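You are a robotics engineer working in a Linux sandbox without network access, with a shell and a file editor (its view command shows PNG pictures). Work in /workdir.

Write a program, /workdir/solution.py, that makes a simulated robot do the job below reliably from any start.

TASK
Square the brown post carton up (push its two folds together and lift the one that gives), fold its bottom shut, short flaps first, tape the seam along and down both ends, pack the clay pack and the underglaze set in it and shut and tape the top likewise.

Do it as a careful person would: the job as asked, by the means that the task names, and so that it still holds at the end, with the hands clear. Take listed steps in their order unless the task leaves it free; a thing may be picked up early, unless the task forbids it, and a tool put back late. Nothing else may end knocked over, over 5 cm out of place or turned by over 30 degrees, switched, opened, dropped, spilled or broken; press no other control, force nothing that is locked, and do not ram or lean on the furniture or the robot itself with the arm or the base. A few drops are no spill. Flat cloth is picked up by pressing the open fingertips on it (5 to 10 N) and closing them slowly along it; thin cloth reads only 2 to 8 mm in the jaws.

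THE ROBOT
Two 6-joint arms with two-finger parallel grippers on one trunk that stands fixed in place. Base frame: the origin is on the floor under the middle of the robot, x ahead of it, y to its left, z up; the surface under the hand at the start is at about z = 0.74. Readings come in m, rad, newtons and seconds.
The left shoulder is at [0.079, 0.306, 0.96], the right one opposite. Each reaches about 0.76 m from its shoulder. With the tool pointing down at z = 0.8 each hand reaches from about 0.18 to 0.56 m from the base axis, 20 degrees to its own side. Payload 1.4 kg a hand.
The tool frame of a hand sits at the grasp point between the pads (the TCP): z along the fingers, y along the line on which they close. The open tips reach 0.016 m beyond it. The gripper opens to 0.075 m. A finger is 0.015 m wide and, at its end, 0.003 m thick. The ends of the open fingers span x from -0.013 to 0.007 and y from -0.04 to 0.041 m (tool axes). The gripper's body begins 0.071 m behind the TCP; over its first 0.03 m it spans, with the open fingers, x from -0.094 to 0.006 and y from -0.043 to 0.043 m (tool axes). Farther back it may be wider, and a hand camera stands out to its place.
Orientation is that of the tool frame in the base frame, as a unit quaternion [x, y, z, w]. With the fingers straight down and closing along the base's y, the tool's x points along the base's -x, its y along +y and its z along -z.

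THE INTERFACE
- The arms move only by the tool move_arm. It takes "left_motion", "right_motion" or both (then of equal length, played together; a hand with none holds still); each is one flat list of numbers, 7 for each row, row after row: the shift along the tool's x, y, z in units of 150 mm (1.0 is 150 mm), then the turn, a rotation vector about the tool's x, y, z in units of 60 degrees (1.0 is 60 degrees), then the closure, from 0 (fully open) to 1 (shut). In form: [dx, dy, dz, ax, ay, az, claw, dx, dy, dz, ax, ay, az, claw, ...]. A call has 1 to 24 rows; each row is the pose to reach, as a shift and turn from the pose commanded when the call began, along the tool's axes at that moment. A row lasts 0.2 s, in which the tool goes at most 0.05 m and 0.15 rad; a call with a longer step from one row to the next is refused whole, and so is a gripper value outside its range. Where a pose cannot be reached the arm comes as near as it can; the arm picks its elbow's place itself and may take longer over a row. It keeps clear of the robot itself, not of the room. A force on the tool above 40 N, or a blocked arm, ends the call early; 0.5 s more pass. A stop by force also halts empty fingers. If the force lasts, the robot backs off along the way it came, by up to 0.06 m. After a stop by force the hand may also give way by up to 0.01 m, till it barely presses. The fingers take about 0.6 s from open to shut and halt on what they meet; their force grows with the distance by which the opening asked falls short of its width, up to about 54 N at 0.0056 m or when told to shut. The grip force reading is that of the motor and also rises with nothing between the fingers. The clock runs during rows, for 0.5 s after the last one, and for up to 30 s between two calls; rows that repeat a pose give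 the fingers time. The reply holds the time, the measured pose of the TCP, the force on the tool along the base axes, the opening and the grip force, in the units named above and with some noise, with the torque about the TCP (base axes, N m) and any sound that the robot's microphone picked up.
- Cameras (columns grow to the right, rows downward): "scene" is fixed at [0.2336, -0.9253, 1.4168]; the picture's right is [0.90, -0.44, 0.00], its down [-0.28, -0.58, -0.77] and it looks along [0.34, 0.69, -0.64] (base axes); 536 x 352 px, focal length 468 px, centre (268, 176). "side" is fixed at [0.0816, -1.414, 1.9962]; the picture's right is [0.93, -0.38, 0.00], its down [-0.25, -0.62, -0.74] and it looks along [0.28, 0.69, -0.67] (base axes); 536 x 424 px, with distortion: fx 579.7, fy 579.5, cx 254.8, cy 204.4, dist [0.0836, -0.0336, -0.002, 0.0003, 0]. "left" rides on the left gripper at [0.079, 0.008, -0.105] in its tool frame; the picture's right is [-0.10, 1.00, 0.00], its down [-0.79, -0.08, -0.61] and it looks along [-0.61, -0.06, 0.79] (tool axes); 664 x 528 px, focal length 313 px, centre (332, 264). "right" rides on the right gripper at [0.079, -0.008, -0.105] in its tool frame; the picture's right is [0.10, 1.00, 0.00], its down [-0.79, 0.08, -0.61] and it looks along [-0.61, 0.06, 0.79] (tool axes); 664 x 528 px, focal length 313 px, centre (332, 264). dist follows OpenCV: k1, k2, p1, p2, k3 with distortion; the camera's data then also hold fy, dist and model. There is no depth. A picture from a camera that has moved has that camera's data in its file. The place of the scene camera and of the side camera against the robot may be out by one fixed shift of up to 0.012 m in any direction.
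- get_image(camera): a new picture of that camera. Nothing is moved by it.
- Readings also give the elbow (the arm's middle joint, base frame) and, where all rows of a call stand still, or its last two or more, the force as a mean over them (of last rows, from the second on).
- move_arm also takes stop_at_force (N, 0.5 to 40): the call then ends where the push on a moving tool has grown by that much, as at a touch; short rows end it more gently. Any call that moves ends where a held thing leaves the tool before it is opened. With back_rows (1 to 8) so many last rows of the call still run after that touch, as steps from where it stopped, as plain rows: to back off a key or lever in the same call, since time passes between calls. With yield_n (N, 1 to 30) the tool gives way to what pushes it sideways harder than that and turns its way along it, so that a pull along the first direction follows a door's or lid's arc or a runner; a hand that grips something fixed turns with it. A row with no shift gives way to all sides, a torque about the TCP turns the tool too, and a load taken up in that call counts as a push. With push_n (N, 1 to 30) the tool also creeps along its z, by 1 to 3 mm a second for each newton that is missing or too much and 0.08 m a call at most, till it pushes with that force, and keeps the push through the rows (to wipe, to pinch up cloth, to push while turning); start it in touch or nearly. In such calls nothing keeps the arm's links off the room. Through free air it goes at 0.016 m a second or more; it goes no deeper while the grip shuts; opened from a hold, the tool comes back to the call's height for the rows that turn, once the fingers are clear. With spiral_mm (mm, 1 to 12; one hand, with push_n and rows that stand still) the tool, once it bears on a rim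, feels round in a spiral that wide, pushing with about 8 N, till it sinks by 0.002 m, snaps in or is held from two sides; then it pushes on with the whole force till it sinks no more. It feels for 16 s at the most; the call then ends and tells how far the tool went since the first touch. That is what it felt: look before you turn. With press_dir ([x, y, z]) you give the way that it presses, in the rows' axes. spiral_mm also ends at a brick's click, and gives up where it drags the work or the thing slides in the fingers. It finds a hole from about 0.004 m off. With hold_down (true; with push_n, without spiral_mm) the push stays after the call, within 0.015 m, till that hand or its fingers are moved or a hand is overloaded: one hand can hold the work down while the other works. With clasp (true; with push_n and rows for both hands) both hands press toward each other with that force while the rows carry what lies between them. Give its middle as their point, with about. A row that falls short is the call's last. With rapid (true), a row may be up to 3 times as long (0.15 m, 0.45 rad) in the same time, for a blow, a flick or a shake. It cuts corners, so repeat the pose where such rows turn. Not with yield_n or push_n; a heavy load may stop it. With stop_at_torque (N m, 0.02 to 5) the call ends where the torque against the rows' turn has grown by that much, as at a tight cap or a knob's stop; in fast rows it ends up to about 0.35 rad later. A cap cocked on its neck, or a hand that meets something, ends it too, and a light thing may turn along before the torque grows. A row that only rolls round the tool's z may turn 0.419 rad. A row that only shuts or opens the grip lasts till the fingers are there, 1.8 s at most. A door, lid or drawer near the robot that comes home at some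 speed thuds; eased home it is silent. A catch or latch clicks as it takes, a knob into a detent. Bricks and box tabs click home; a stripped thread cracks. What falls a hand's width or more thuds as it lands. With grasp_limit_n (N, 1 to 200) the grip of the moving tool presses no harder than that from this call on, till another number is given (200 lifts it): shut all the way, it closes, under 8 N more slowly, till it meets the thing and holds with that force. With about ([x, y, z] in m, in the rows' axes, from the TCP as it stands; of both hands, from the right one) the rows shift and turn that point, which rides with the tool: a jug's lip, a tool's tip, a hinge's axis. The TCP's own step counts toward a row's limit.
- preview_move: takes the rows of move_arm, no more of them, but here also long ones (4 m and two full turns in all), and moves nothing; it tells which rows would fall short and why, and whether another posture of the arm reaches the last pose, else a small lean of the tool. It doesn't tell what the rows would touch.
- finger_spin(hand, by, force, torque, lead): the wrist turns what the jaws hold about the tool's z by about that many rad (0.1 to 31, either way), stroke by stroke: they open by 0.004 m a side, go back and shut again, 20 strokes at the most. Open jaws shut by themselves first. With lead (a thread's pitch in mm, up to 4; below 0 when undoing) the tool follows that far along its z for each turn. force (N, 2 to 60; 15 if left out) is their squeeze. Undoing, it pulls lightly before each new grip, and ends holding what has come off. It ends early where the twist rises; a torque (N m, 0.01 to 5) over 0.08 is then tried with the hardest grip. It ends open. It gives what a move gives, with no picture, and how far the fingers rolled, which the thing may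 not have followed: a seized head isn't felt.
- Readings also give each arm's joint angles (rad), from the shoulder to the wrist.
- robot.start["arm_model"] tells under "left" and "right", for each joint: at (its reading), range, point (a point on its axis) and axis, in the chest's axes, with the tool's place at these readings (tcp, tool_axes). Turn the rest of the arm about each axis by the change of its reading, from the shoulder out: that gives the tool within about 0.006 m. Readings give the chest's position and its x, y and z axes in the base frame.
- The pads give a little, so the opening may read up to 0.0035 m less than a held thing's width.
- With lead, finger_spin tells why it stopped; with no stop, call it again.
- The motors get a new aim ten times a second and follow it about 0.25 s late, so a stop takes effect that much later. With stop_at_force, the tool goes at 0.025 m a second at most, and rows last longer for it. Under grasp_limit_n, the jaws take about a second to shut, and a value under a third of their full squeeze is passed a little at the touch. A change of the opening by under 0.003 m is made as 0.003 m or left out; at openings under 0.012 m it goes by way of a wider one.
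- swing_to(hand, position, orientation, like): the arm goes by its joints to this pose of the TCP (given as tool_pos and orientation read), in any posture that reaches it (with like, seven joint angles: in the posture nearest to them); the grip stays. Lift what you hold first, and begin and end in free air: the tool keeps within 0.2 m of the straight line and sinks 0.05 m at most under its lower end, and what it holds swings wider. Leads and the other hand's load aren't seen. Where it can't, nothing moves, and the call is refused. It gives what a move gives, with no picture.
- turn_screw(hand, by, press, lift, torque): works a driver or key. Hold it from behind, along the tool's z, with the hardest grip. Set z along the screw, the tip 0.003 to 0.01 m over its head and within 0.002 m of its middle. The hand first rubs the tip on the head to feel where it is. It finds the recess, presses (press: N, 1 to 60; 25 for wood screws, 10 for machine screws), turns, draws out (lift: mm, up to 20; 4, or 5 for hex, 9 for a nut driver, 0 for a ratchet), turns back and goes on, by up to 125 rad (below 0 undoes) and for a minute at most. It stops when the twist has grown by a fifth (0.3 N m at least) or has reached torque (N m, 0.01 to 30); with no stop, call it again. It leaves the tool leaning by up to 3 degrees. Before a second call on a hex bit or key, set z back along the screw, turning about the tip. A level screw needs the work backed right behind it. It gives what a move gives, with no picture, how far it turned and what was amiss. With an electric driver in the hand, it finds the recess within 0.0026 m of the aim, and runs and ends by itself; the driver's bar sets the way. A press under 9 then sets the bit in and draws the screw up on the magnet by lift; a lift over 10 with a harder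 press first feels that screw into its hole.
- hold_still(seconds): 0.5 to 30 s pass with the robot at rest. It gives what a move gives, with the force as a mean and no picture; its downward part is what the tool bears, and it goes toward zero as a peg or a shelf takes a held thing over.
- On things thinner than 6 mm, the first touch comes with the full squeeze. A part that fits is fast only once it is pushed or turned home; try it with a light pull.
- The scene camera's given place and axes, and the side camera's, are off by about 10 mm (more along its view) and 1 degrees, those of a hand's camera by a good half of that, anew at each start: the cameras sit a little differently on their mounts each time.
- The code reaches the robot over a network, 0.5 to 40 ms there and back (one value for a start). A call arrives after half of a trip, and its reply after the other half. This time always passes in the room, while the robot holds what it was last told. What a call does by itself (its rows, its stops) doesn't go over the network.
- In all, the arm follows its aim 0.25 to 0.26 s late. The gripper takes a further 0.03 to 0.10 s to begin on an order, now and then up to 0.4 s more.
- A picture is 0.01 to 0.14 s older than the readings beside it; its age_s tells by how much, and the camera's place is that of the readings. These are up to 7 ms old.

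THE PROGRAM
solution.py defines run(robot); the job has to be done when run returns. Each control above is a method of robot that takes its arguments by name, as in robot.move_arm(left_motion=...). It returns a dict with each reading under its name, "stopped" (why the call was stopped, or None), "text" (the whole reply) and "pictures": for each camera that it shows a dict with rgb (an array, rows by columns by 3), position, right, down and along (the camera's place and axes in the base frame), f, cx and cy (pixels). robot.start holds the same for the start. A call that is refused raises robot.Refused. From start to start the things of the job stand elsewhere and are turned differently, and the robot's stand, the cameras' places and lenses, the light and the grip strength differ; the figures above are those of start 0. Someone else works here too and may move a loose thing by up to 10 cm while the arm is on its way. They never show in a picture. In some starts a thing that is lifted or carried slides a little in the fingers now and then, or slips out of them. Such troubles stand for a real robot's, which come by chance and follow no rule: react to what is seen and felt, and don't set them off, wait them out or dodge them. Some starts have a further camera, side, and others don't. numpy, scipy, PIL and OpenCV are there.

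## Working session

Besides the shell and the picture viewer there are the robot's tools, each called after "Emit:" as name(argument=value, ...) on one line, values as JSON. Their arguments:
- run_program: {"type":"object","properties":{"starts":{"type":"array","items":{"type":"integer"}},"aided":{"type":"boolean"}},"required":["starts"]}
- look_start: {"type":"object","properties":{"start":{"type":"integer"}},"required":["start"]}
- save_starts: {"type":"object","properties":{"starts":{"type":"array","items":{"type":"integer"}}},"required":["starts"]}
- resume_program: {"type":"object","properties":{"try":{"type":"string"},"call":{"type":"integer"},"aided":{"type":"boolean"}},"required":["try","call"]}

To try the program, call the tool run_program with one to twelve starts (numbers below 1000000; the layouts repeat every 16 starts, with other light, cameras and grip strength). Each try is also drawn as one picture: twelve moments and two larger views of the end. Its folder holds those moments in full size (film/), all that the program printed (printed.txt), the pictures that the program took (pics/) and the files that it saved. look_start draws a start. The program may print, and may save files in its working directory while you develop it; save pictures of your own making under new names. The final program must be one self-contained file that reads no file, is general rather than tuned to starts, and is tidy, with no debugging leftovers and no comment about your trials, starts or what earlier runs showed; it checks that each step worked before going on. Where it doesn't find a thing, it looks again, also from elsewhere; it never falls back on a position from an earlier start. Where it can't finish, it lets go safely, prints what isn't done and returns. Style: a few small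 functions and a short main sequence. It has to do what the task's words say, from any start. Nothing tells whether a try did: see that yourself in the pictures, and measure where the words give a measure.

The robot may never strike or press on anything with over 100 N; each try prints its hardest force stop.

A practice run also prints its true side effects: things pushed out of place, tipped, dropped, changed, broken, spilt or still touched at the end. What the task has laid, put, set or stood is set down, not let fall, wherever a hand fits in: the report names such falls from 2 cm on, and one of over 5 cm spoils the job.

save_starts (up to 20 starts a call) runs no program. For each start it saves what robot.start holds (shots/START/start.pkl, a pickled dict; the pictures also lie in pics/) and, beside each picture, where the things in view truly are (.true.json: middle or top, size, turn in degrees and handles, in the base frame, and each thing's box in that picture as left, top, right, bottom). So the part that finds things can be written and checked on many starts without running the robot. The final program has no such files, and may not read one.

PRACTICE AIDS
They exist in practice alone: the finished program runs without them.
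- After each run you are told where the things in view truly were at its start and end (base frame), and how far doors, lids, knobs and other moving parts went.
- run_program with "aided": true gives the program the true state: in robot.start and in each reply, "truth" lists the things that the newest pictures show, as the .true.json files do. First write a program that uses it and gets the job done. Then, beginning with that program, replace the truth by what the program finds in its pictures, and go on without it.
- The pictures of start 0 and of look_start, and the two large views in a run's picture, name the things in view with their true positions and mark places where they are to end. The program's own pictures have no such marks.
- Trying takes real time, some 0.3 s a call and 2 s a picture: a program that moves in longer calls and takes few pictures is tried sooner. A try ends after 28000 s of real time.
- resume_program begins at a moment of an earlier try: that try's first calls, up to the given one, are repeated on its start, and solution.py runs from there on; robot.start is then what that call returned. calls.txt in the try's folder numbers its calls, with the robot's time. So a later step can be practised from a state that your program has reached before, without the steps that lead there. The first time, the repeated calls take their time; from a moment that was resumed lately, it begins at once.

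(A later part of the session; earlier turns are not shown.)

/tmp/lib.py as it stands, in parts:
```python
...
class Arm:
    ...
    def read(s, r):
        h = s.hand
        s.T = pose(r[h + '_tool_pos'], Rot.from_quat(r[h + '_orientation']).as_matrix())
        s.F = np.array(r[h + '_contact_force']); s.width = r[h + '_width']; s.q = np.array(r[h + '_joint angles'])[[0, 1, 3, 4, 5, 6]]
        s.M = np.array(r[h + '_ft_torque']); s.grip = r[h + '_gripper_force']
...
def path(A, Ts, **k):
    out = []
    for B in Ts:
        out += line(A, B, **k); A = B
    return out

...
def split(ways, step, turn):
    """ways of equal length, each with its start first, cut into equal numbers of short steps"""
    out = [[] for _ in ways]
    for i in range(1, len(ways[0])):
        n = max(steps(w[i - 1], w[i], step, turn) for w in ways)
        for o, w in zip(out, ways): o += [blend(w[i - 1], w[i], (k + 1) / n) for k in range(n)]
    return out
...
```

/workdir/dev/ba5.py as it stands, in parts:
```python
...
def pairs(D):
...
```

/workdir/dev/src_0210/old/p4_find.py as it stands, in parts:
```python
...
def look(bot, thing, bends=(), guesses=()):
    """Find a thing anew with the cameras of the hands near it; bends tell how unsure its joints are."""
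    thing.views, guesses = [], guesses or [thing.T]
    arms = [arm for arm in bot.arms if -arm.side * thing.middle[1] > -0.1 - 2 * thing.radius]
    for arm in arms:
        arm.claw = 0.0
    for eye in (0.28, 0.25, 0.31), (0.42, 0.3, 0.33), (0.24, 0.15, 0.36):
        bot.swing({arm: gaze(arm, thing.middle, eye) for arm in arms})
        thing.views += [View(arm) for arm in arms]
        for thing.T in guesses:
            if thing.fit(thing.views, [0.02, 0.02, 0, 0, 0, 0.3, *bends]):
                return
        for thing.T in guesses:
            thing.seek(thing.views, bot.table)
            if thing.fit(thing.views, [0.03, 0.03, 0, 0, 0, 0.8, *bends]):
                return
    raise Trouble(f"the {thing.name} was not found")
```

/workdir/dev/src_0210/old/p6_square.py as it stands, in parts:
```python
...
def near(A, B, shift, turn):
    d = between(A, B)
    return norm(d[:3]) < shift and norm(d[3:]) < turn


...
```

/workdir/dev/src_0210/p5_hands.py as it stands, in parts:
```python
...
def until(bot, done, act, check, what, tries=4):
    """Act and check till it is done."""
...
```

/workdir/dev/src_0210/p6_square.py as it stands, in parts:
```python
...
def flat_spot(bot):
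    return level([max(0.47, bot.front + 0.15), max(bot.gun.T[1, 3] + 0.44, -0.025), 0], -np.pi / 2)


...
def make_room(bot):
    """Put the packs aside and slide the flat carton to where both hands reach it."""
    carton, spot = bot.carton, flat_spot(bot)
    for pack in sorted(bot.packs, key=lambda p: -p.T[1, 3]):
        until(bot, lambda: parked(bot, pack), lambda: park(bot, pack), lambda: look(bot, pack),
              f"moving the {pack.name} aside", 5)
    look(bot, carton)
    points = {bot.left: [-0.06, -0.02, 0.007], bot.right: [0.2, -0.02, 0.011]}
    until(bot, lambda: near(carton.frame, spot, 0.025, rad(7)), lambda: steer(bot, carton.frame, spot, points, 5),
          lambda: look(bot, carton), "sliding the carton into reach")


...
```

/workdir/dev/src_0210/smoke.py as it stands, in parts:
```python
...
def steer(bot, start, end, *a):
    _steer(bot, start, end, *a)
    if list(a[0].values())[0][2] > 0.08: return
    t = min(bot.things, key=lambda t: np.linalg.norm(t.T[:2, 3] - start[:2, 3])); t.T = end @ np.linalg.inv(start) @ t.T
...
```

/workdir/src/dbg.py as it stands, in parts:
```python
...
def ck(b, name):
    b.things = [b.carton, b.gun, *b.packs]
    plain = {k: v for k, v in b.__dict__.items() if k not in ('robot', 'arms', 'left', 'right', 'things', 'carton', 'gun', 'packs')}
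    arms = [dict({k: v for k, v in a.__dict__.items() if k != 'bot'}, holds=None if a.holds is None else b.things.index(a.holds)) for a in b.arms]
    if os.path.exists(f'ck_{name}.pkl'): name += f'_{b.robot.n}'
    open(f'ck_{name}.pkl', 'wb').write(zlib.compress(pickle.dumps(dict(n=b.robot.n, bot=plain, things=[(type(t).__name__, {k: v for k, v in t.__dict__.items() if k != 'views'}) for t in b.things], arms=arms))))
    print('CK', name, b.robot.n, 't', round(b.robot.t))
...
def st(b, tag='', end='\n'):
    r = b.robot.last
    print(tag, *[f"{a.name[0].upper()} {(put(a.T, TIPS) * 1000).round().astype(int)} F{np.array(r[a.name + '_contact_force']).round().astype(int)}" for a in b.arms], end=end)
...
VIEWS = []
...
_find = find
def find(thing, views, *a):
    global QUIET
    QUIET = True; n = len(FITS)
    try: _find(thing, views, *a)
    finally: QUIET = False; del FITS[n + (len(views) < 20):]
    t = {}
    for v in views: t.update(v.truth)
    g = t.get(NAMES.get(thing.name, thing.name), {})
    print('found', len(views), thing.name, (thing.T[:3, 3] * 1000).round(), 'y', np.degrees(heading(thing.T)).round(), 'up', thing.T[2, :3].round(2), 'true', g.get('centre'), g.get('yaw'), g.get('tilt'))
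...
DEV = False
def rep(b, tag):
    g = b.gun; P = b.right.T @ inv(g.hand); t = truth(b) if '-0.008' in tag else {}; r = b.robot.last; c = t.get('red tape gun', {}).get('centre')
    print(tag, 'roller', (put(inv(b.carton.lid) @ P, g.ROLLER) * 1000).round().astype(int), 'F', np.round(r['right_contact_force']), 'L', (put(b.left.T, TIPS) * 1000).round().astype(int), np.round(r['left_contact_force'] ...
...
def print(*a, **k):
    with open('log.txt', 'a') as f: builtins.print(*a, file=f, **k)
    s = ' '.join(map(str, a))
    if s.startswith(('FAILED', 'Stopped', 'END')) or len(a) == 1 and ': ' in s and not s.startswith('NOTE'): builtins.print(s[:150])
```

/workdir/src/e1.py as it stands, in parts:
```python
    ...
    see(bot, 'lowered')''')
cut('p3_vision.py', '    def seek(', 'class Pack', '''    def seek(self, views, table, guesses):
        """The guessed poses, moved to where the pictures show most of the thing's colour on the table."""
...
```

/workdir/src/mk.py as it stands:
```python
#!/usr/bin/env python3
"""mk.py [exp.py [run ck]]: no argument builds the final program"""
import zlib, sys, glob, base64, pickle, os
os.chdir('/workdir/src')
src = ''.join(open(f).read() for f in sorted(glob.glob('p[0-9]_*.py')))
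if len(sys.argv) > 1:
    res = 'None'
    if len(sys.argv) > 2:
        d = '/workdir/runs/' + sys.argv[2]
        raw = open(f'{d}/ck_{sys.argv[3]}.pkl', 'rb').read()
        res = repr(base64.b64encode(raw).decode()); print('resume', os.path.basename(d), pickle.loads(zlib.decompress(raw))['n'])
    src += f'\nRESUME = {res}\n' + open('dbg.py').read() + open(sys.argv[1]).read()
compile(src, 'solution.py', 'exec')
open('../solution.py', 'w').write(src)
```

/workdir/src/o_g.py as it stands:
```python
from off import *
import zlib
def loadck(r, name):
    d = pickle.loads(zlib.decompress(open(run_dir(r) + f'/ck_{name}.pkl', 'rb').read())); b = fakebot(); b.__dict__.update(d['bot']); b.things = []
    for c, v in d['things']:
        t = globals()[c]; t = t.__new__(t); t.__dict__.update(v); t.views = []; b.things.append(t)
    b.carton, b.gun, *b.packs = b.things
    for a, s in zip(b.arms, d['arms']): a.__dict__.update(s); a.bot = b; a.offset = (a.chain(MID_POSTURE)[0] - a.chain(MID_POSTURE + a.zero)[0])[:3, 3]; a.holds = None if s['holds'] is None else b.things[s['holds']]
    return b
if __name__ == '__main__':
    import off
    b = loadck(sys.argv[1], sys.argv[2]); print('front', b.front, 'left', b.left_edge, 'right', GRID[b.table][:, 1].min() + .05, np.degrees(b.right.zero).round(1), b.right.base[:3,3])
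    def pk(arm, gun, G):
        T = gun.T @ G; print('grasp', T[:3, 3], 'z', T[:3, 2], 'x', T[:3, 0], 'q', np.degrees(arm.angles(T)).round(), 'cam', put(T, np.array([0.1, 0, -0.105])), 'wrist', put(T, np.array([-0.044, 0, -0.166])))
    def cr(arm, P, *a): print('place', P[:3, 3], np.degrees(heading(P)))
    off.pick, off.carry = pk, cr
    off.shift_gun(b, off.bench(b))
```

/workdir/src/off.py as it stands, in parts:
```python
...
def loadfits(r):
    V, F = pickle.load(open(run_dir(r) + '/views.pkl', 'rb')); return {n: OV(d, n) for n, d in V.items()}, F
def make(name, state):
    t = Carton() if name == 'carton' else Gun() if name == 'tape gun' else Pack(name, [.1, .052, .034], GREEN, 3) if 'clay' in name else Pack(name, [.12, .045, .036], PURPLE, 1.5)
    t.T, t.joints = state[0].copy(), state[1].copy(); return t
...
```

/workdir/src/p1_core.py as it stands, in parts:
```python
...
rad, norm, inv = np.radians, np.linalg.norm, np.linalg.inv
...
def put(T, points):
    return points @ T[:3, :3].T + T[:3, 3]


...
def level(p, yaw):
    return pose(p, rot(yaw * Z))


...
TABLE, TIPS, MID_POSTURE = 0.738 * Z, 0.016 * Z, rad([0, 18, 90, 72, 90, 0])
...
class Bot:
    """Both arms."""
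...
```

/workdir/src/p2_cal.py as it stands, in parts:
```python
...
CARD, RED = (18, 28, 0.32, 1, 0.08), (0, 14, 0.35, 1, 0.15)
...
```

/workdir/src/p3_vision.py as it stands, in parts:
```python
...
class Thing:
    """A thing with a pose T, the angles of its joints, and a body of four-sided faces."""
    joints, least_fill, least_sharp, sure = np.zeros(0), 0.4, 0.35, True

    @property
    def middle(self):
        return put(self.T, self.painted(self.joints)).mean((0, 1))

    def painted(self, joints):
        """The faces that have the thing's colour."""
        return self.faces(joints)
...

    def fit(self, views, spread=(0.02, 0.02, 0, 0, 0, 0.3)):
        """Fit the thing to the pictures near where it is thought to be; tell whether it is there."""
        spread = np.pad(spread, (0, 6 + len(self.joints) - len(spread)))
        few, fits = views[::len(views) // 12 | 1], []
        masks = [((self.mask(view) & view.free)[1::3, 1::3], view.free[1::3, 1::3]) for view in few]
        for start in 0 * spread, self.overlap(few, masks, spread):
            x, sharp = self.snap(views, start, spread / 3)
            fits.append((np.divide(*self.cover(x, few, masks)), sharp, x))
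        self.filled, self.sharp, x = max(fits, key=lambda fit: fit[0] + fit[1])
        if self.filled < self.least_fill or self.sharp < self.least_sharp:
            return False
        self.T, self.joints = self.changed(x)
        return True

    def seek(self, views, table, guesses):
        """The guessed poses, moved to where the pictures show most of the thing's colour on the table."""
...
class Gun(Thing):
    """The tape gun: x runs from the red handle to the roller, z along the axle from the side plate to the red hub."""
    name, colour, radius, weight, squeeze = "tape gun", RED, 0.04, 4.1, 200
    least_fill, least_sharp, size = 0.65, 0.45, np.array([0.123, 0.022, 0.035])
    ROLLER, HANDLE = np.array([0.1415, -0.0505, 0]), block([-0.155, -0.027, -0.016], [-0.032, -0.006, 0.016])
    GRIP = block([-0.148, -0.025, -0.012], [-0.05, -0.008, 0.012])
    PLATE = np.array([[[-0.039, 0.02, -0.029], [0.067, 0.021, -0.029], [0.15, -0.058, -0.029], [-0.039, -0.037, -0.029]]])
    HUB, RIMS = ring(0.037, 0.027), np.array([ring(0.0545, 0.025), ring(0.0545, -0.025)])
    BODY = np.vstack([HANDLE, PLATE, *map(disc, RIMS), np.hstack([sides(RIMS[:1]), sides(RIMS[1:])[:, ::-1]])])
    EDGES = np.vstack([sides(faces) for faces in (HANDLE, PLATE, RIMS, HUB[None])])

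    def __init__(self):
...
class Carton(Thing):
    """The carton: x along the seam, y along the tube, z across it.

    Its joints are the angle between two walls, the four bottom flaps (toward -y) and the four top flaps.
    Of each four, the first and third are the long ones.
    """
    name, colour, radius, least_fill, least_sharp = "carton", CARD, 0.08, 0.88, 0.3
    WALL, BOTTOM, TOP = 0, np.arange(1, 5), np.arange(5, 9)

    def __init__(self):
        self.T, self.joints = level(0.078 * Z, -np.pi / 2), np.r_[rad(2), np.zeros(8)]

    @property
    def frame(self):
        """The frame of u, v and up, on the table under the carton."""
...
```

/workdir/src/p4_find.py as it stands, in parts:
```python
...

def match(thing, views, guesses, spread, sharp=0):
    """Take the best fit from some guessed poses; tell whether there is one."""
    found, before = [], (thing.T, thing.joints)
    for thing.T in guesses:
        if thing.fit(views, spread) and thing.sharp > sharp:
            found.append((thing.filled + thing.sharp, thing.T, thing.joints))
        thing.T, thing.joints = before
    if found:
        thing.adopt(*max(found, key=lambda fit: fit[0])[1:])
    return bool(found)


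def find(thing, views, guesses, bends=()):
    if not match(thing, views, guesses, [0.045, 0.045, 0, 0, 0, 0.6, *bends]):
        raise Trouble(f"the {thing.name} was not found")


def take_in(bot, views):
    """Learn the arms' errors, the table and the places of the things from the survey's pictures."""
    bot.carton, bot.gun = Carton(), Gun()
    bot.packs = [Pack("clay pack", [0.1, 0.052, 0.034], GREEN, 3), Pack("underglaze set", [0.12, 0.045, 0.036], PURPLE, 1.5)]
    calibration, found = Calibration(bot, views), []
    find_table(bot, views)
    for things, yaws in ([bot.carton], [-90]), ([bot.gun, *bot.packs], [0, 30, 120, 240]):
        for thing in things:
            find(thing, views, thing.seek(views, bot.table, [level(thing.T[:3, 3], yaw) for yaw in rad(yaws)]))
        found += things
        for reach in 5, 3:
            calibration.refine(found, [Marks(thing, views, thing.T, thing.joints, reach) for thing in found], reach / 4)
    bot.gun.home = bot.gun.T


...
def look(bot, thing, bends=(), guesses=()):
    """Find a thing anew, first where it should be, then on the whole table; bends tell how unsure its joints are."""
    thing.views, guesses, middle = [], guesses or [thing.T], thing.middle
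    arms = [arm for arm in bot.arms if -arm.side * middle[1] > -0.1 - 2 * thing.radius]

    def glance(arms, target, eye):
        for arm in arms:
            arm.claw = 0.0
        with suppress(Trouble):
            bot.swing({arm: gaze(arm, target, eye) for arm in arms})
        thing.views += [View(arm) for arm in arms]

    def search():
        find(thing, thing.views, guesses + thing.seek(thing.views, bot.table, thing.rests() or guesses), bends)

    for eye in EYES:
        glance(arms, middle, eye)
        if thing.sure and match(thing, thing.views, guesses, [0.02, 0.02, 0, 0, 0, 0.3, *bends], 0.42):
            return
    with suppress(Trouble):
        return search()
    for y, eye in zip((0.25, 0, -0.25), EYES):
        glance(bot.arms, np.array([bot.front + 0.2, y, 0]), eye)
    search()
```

```bash
cd /workdir/src; cp -r /workdir/src /workdir/dev/src_0520; cat > /tmp/t.py <<'EOF'
import sys; sys.path.insert(0, '/workdir/src')
from o_g import *
V, F = loadfits('086_start3'); b = loadck('086_start3', 'strip0')
for last in 583, 608, 633:
    f = [f for f in F if f[0] == 'carton' and f[1][-1] == last][0]; views = [V[n] for n in f[1]]; t = make('carton', f[2])
    for T in [t.T] + t.seek(views, b.table, [t.T]):
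        t.T = T; print(t.fit(views, [0.045, 0.045, 0, 0, 0, 0.6]), round(t.filled, 2), round(t.sharp, 2), t.T[:3, 3])
EOF
python3 /tmp/t.py; grep -h "^fit" ../runs/08[36]_*/log.txt | awk '{for(i=1;i<=NF;i++) if ($i ~ /^s0\./) {ok=$(i-2); s=substr($i,2)}; if (ok==1) print $3, s}' | sort -k1,1 -k2,2n | awk '{n[$1]++; if (n[$1]<=8) l[$1]=l[$1]" "$2} END {for (k in n) print k, n[k], l[k]}'; grep -n "see(\|rep(\|ck(\|keep\|print(" p[0-9]_*.py | grep -v "pick(\|block(\|check(\|stack(\|Pack(\|pack(" 
```

```text
False 0.85 0.29 [ 0.454  -0.0222  0.1267]
True 0.94 0.35 [ 0.5423 -0.6276  0.1267]
False 0.84 0.34 [ 0.454  -0.0222  0.1267]
True 0.93 0.37 [ 0.5433 -0.6196  0.1267]
False 0.85 0.32 [ 0.454  -0.0222  0.1267]
True 0.93 0.38 [ 0.5451 -0.6266  0.1267]
tape 134  0.55 0.56 0.57 0.57 0.58 0.58 0.59 0.59
clay 40  0.75 0.76 0.76 0.77 0.79 0.82 0.82 0.83
underg 44  0.70 0.71 0.76 0.76 0.78 0.78 0.79 0.79
carton 238  0.25 0.26 0.27 0.27 0.30 0.30 0.30 0.30
p1_core.py:25:    return np.asarray(v, float) / norm(v, axis=-1, keepdims=True)
p2_cal.py:49:    return np.c_[xy, np.ones(len(xy))], np.sqrt(looks / looks.sum(1, keepdims=True))
p2_cal.py:70:    """Least squares that keeps x small and heeds a miss the less the farther it lies beyond each step's width."""
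p4_find.py:56:            print(f"looking round: {trouble}")
p5_hands.py:135:            print(f"{what}: {trouble}")
p6_square.py:71:    see(bot, 'over')
p7_fold.py:24:    see(arm.bot, f'pinch {arm.width}')
p7_fold.py:51:    see(bot, 'hung')
p7_fold.py:53:    see(bot, 'down')
p7_fold.py:74:    see(bot, 'clasp')
p7_fold.py:77:    see(bot, 'turned')
p7_fold.py:79:    see(bot, 'lowered')
p7_fold.py:117:    see(bot, 'short 90')
p7_fold.py:119:    see(bot, 'short in')
p7_fold.py:142:    see(bot, 'far')
p7_fold.py:149:    see(bot, f'near {push.round()} {brace.round()}')
p7_fold.py:172:    ck(bot, 'short')
p8_tape.py:63:    see(bot, 'held')
p8_tape.py:84:        rep(bot, f'{np.round(push, 1)} {np.round(points[-1][:2], 3)}')
p8_tape.py:119:        return tones[:, 1:3] - tones[:, ::3].mean(1, keepdims=True)
p8_tape.py:156:    ck(bot, f'strip{int(carton.top_up)}')
p9_pack.py:14:    see(bot, 'above')
p9_pack.py:16:    see(bot, 'in')
p9_pack.py:28:        view.keep = 1
p9_pack.py:29:        print('inside', share([view], [pack.mask(view)], floor).mean())
p9_pack.py:72:            print(f"Stopped: {trouble}. Not done: {', '.join(what for what, _ in STEPS[k:])}.")
p9_pack.py:77:    print("The carton is packed, shut and taped.")
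```

```bash
cd /workdir; grep -h "^fit .* carton 1" runs/08[36]_*/log.txt | sed 's/  */ /g' | awk '{s=substr($6,2); if (s<0.5) print}' | grep -E "err \[ ?-?[0-9] +-?[0-9] +-?[0-9]\]" | cut -c1-110 | sort -k6 | head -20; grep -h "^found . carton" runs/08[36]_*/log.txt | cut -c1-110 | head
```

```text
fit 446 carton 1 f0.96 s0.40 [418 -15 78] y87 err [6 1 0] y 90.0 [96 90 90 90 90 0 0 0 0]
fit 158 carton 1 f0.94 s0.47 [466 -26 78] y-88 err [-6 0 0] y -89.0 [2 0 0 0 0 0 0 0 0]
fit 449 carton 1 f0.96 s0.48 [416 -18 78] y88 err [ 4 -2 0] y 90.0 [93 90 90 90 90 0 0 0 0]
fit 786 carton 1 f0.95 s0.49 [453 -16 54] y-180 err [0 0 1] y 180.0 [91 90 90 90 90 90 90 90 90]
found 6 carton [473.  35.  78.] y -88.0 up [0. 0. 1.] true [0.48, 0.039, 0.742] -88.0 0
found 6 carton [498. -32.  78.] y -90.0 up [0. 0. 1.] true [0.497, -0.023, 0.742] -89.0 0
found 6 carton [476. -28.  78.] y -90.0 up [0. 0. 1.] true [0.502, -0.032, 0.742] -90.0 0
found 3 carton [473. -49.  78.] y -89.0 up [0. 0. 1.] true [0.476, -0.047, 0.742] -89.0 0
found 6 carton [474. -30.  78.] y -90.0 up [0. 0. 1.] true [0.476, -0.029, 0.742] -89.0 0
found 3 carton [476. -47.  78.] y -88.0 up [0. 0. 1.] true None None None
found 6 carton [501. -30.  78.] y -89.0 up [0. 0. 1.] true [0.501, -0.03, 0.742] -89.0 0
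found 6 carton [ 542. -628.  127.] y 53.0 up [ 0. -1.  0.] true [0.606, -0.106, 0.866] 16.0 90
found 6 carton [ 543. -619.  127.] y 53.0 up [ 0. -1.  0.] true [0.605, -0.086, 0.866] 9.0 90
found 6 carton [ 544. -628.  127.] y 49.0 up [ 0. -1.  0.] true [0.605, -0.086, 0.866] 9.0 90
```

```bash
cd /workdir; for f in $(grep -l "^found 6 carton \[476" runs/08[36]_*/log.txt); do echo $f; grep -B8 -A8 "^found 6 carton \[476" $f | grep -v "^    true" | sed 's/  */ /g' | cut -c1-120; done; grep -c "^found [36] carton" runs/08[36]_*/log.txt | tr '\n' ' '
```

```text
runs/083_start3/log.txt
fit 127 carton 1 f0.95 s0.57 [ 502 -160 78] y-90 err [-23 0 0] y -90.0 [2 0 0 0 0 0 0 0 0]
fit 144 carton 0 f0.72 s0.17 [ 502 -160 78] y-90 err [ 0 -128 0] y -90.0 [2 0 0 0 0 0 0 0 0]
fit 147 carton 0 f0.73 s0.25 [ 502 -160 78] y-90 err [ 0 -128 0] y -90.0 [2 0 0 0 0 0 0 0 0]
fit 150 carton 0 f0.74 s0.24 [ 502 -160 78] y-90 err [ 0 -128 0] y -90.0 [2 0 0 0 0 0 0 0 0]
found 6 carton [476. -28. 78.] y -90.0 up [0. 0. 1.] true [0.502, -0.032, 0.742] -90.0 0
CK make_room 150 t 222
over L [354 -44 4] F[ 0 2 12] R [452 -48 94] F[-3 -3 1] lw=133 | [0.506, -0.02, 0.742] y-87 t0 
fit 192 carton 1 f0.97 s0.58 [480 -15 78] y-87 err [-25 5 0] y -87.0 [89 0 0 0 0 0 0 0 0]
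CK square_up 192 t 296
pinch 0.0027 L [278 215 310] F[1 0 1] R [385 -26 176] F[-1 -2 2] bb=-10 ft=4 lw=89 | [0.499, -0.015, 0.746] y-88 t4 
hung L [278 215 310] F[1 1 0] R [505 -39 267] F[-5 -2 -4] lw=87 | [0.401, -0.026, 0.865] y-90 t75 
down L [278 215 310] F[1 0 0] R [528 -38 234] F[5 2 3] bb=10 ft=5 lw=90 | [0.414, -0.029, 0.866] y-91 t86 
runs/083_start10/log.txt:0 runs/083_start12/log.txt:1 runs/083_start13/log.txt:0 runs/083_start15/log.txt:1 runs/083_start3/log.txt:1 runs/083_start9/log.txt:0 runs/086_start18/log.txt:1 runs/086_start21/log.txt:1 runs/086_start27/log.txt:1 runs/086_start3/log.txt:6 runs/086_start30/log.txt:1 runs/086_start9/log.txt:1 
```

```bash
cd /workdir/src; cat > /tmp/e.py <<'EOF'
import re
def ed(f, *pairs):
    s = open(f).read()
    for a, b in zip(pairs[::2], pairs[1::2]):
        assert a in s, (f, a); s = s.replace(a, b)
    open(f, 'w').write(s)
ed('p3_vision.py', "joints, least_fill, least_sharp, sure = np.zeros(0), 0.4, 0.35, True", "joints, least_fill, sure = np.zeros(0), 0.4, True",
   "def fit(self, views, spread=(0.02, 0.02, 0, 0, 0, 0.3)):", "def fit(self, views, spread, least_sharp=0.41):",
   "self.sharp < self.least_sharp", "self.sharp < least_sharp",
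   "least_fill, least_sharp, size = 0.65, 0.45, np.array([0.123, 0.022, 0.035])", "least_fill, size = 0.65, np.array([0.123, 0.022, 0.035])",
   'name, colour, radius, least_fill, least_sharp = "carton", CARD, 0.08, 0.88, 0.3', 'name, colour, radius, least_fill = "carton", CARD, 0.08, 0.88')
ed('p4_find.py', "def match(thing, views, guesses, spread, sharp=0):", "def match(thing, views, guesses, spread, **limits):",
   "if thing.fit(views, spread) and thing.sharp > sharp:", "if thing.fit(views, spread, **limits):",
   "def find(thing, views, guesses, bends=()):", "def find(thing, views, guesses, bends=(), **limits):",
   "0.6, *bends]):", "0.6, *bends], **limits):",
   "            find(thing, views, thing.seek(views, bot.table, [level(thing.T[:3, 3], yaw) for yaw in rad(yaws)]))\n",
   "            guesses = thing.seek(views, bot.table, [level(thing.T[:3, 3], yaw) for yaw in rad(yaws)])\n            find(thing, views, guesses, least_sharp=0.3)\n",
   "0.3, *bends], 0.42):", "0.3, *bends]):")
ed('p6_square.py', '''    points = {bot.left: [-0.06, -0.02, 0.007], bot.right: [0.2, -0.02, 0.011]}
    until(bot, lambda: near(carton.frame, spot, 0.025, rad(7)), lambda: steer(bot, carton.frame, spot, points, 5),
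          lambda: look(bot, carton), "sliding the carton into reach")
''', '''    until(bot, lambda: near(carton.frame, spot, 0.025, rad(7)), slide, lambda: look(bot, carton), "sliding the carton")
''', '''    carton, spot = bot.carton, flat_spot(bot)
''', '''    carton, spot = bot.carton, flat_spot(bot)

    def slide():
        steer(bot, carton.frame, spot, {bot.left: [-0.06, -0.02, 0.007], bot.right: [0.2, -0.02, 0.011]}, 5)
        carton.T = spot @ inv(carton.frame) @ carton.T

''')
for f in 'p6_square.py', 'p7_fold.py', 'p8_tape.py', 'p9_pack.py':
    s = open(f).read()
    s = re.sub(r"\n +(see|rep|ck)\((arm\.)?bot, .*", "", s)
    s = re.sub(r"\n +(view.keep = 1|print\('inside'.*)", "", s)
    open(f, 'w').write(s)
s = open('dbg.py').read()
s = s.replace("def find(thing, views, *a):", "def find(thing, views, *a, **k):").replace("try: _find(thing, views, *a)", "try: _find(thing, views, *a, **k)")
s = s.replace("def rep(b, tag):", "def rep(b, tag=''):")
s += '''
def _hook(name, after=None):
    f = globals()[name]
    def g(*a, **k):
        b = a[0] if isinstance(a[0], Bot) else a[0].bot
        print('>', name, b.robot.n); r = f(*a, **k)
        if after: after(b, r)
        return r
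    globals()[name] = g
for _n in 'park lift_fold lift_by_flap clasp_over fold_short fold_long shift_gun stow steer'.split(): _hook(_n)
_hook('hold_seam', lambda b, r: st(b, 'held')); _hook('pinch', lambda b, r: st(b, f'pinch {b.right.width}'))
_hook('tape_half', lambda b, r: ck(b, f'strip{int(b.carton.top_up)}'))
def _ins(b, r): VIEWS[-1].keep = 1; print('inside', r)
_hook('inside', _ins)
_move = Bot.move
def _logmove(s, ways, forces=None, step=0.04):
    _move(s, ways, forces, step)
    if sys._getframe(1).f_code.co_name == 'roll':
        print('  roller', (put(inv(s.carton.lid) @ s.right.T @ inv(s.gun.hand), Gun.ROLLER) * 1000).round().astype(int), np.round(s.robot.last['right_contact_force']).astype(int), (put(s.left.T, TIPS) * 1000).round().astype(int))
Bot.move = _logmove
'''
open('dbg.py', 'w').write(s)
EOF
python3 /tmp/e.py; grep -n "fit(" p[0-9]_*.py; python3 mk.py xa.py; LAY=5 python3 smoke.py 2>&1 | tail -5; sed -n 18,34p p9_pack.py
```

```text
p3_vision.py:148:    def fit(self, views, spread, least_sharp=0.41):
p4_find.py:23:        if thing.fit(views, spread, **limits):
p5_hands.py:70:    if not thing.fit([View(arm)], [0.02, 0.02, 0.006, 0, 0, 0.3]) or not near(before, thing.T, 0.025, rad(15)):
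END 539 961
smoke ok 961
def inside(bot, pack):
    """Look down into the carton, twice if need be, and tell whether the pack is there."""
    arm, F = bot.left, bot.carton.frame
    floor = put(F, np.stack(np.meshgrid(np.arange(-0.1, 0.1, 0.005), np.arange(-0.065, 0.065, 0.005), [0.04]), -1)[:, :, 0])
    arm.claw = 0.0
    for u in -0.02, 0.06:
        bot.swing({arm: arm.reach(F @ tip([u, 0, 0.23], [-4 * u, 0, -1], -X))})
        view = View(arm)
        if share([view], [pack.mask(view)], floor).mean() > 0.02:
            return True
    return False


def pack_in(bot, pack, v):
    def check():
        look(bot, bot.carton)
        pack.packed = inside(bot, pack)
```

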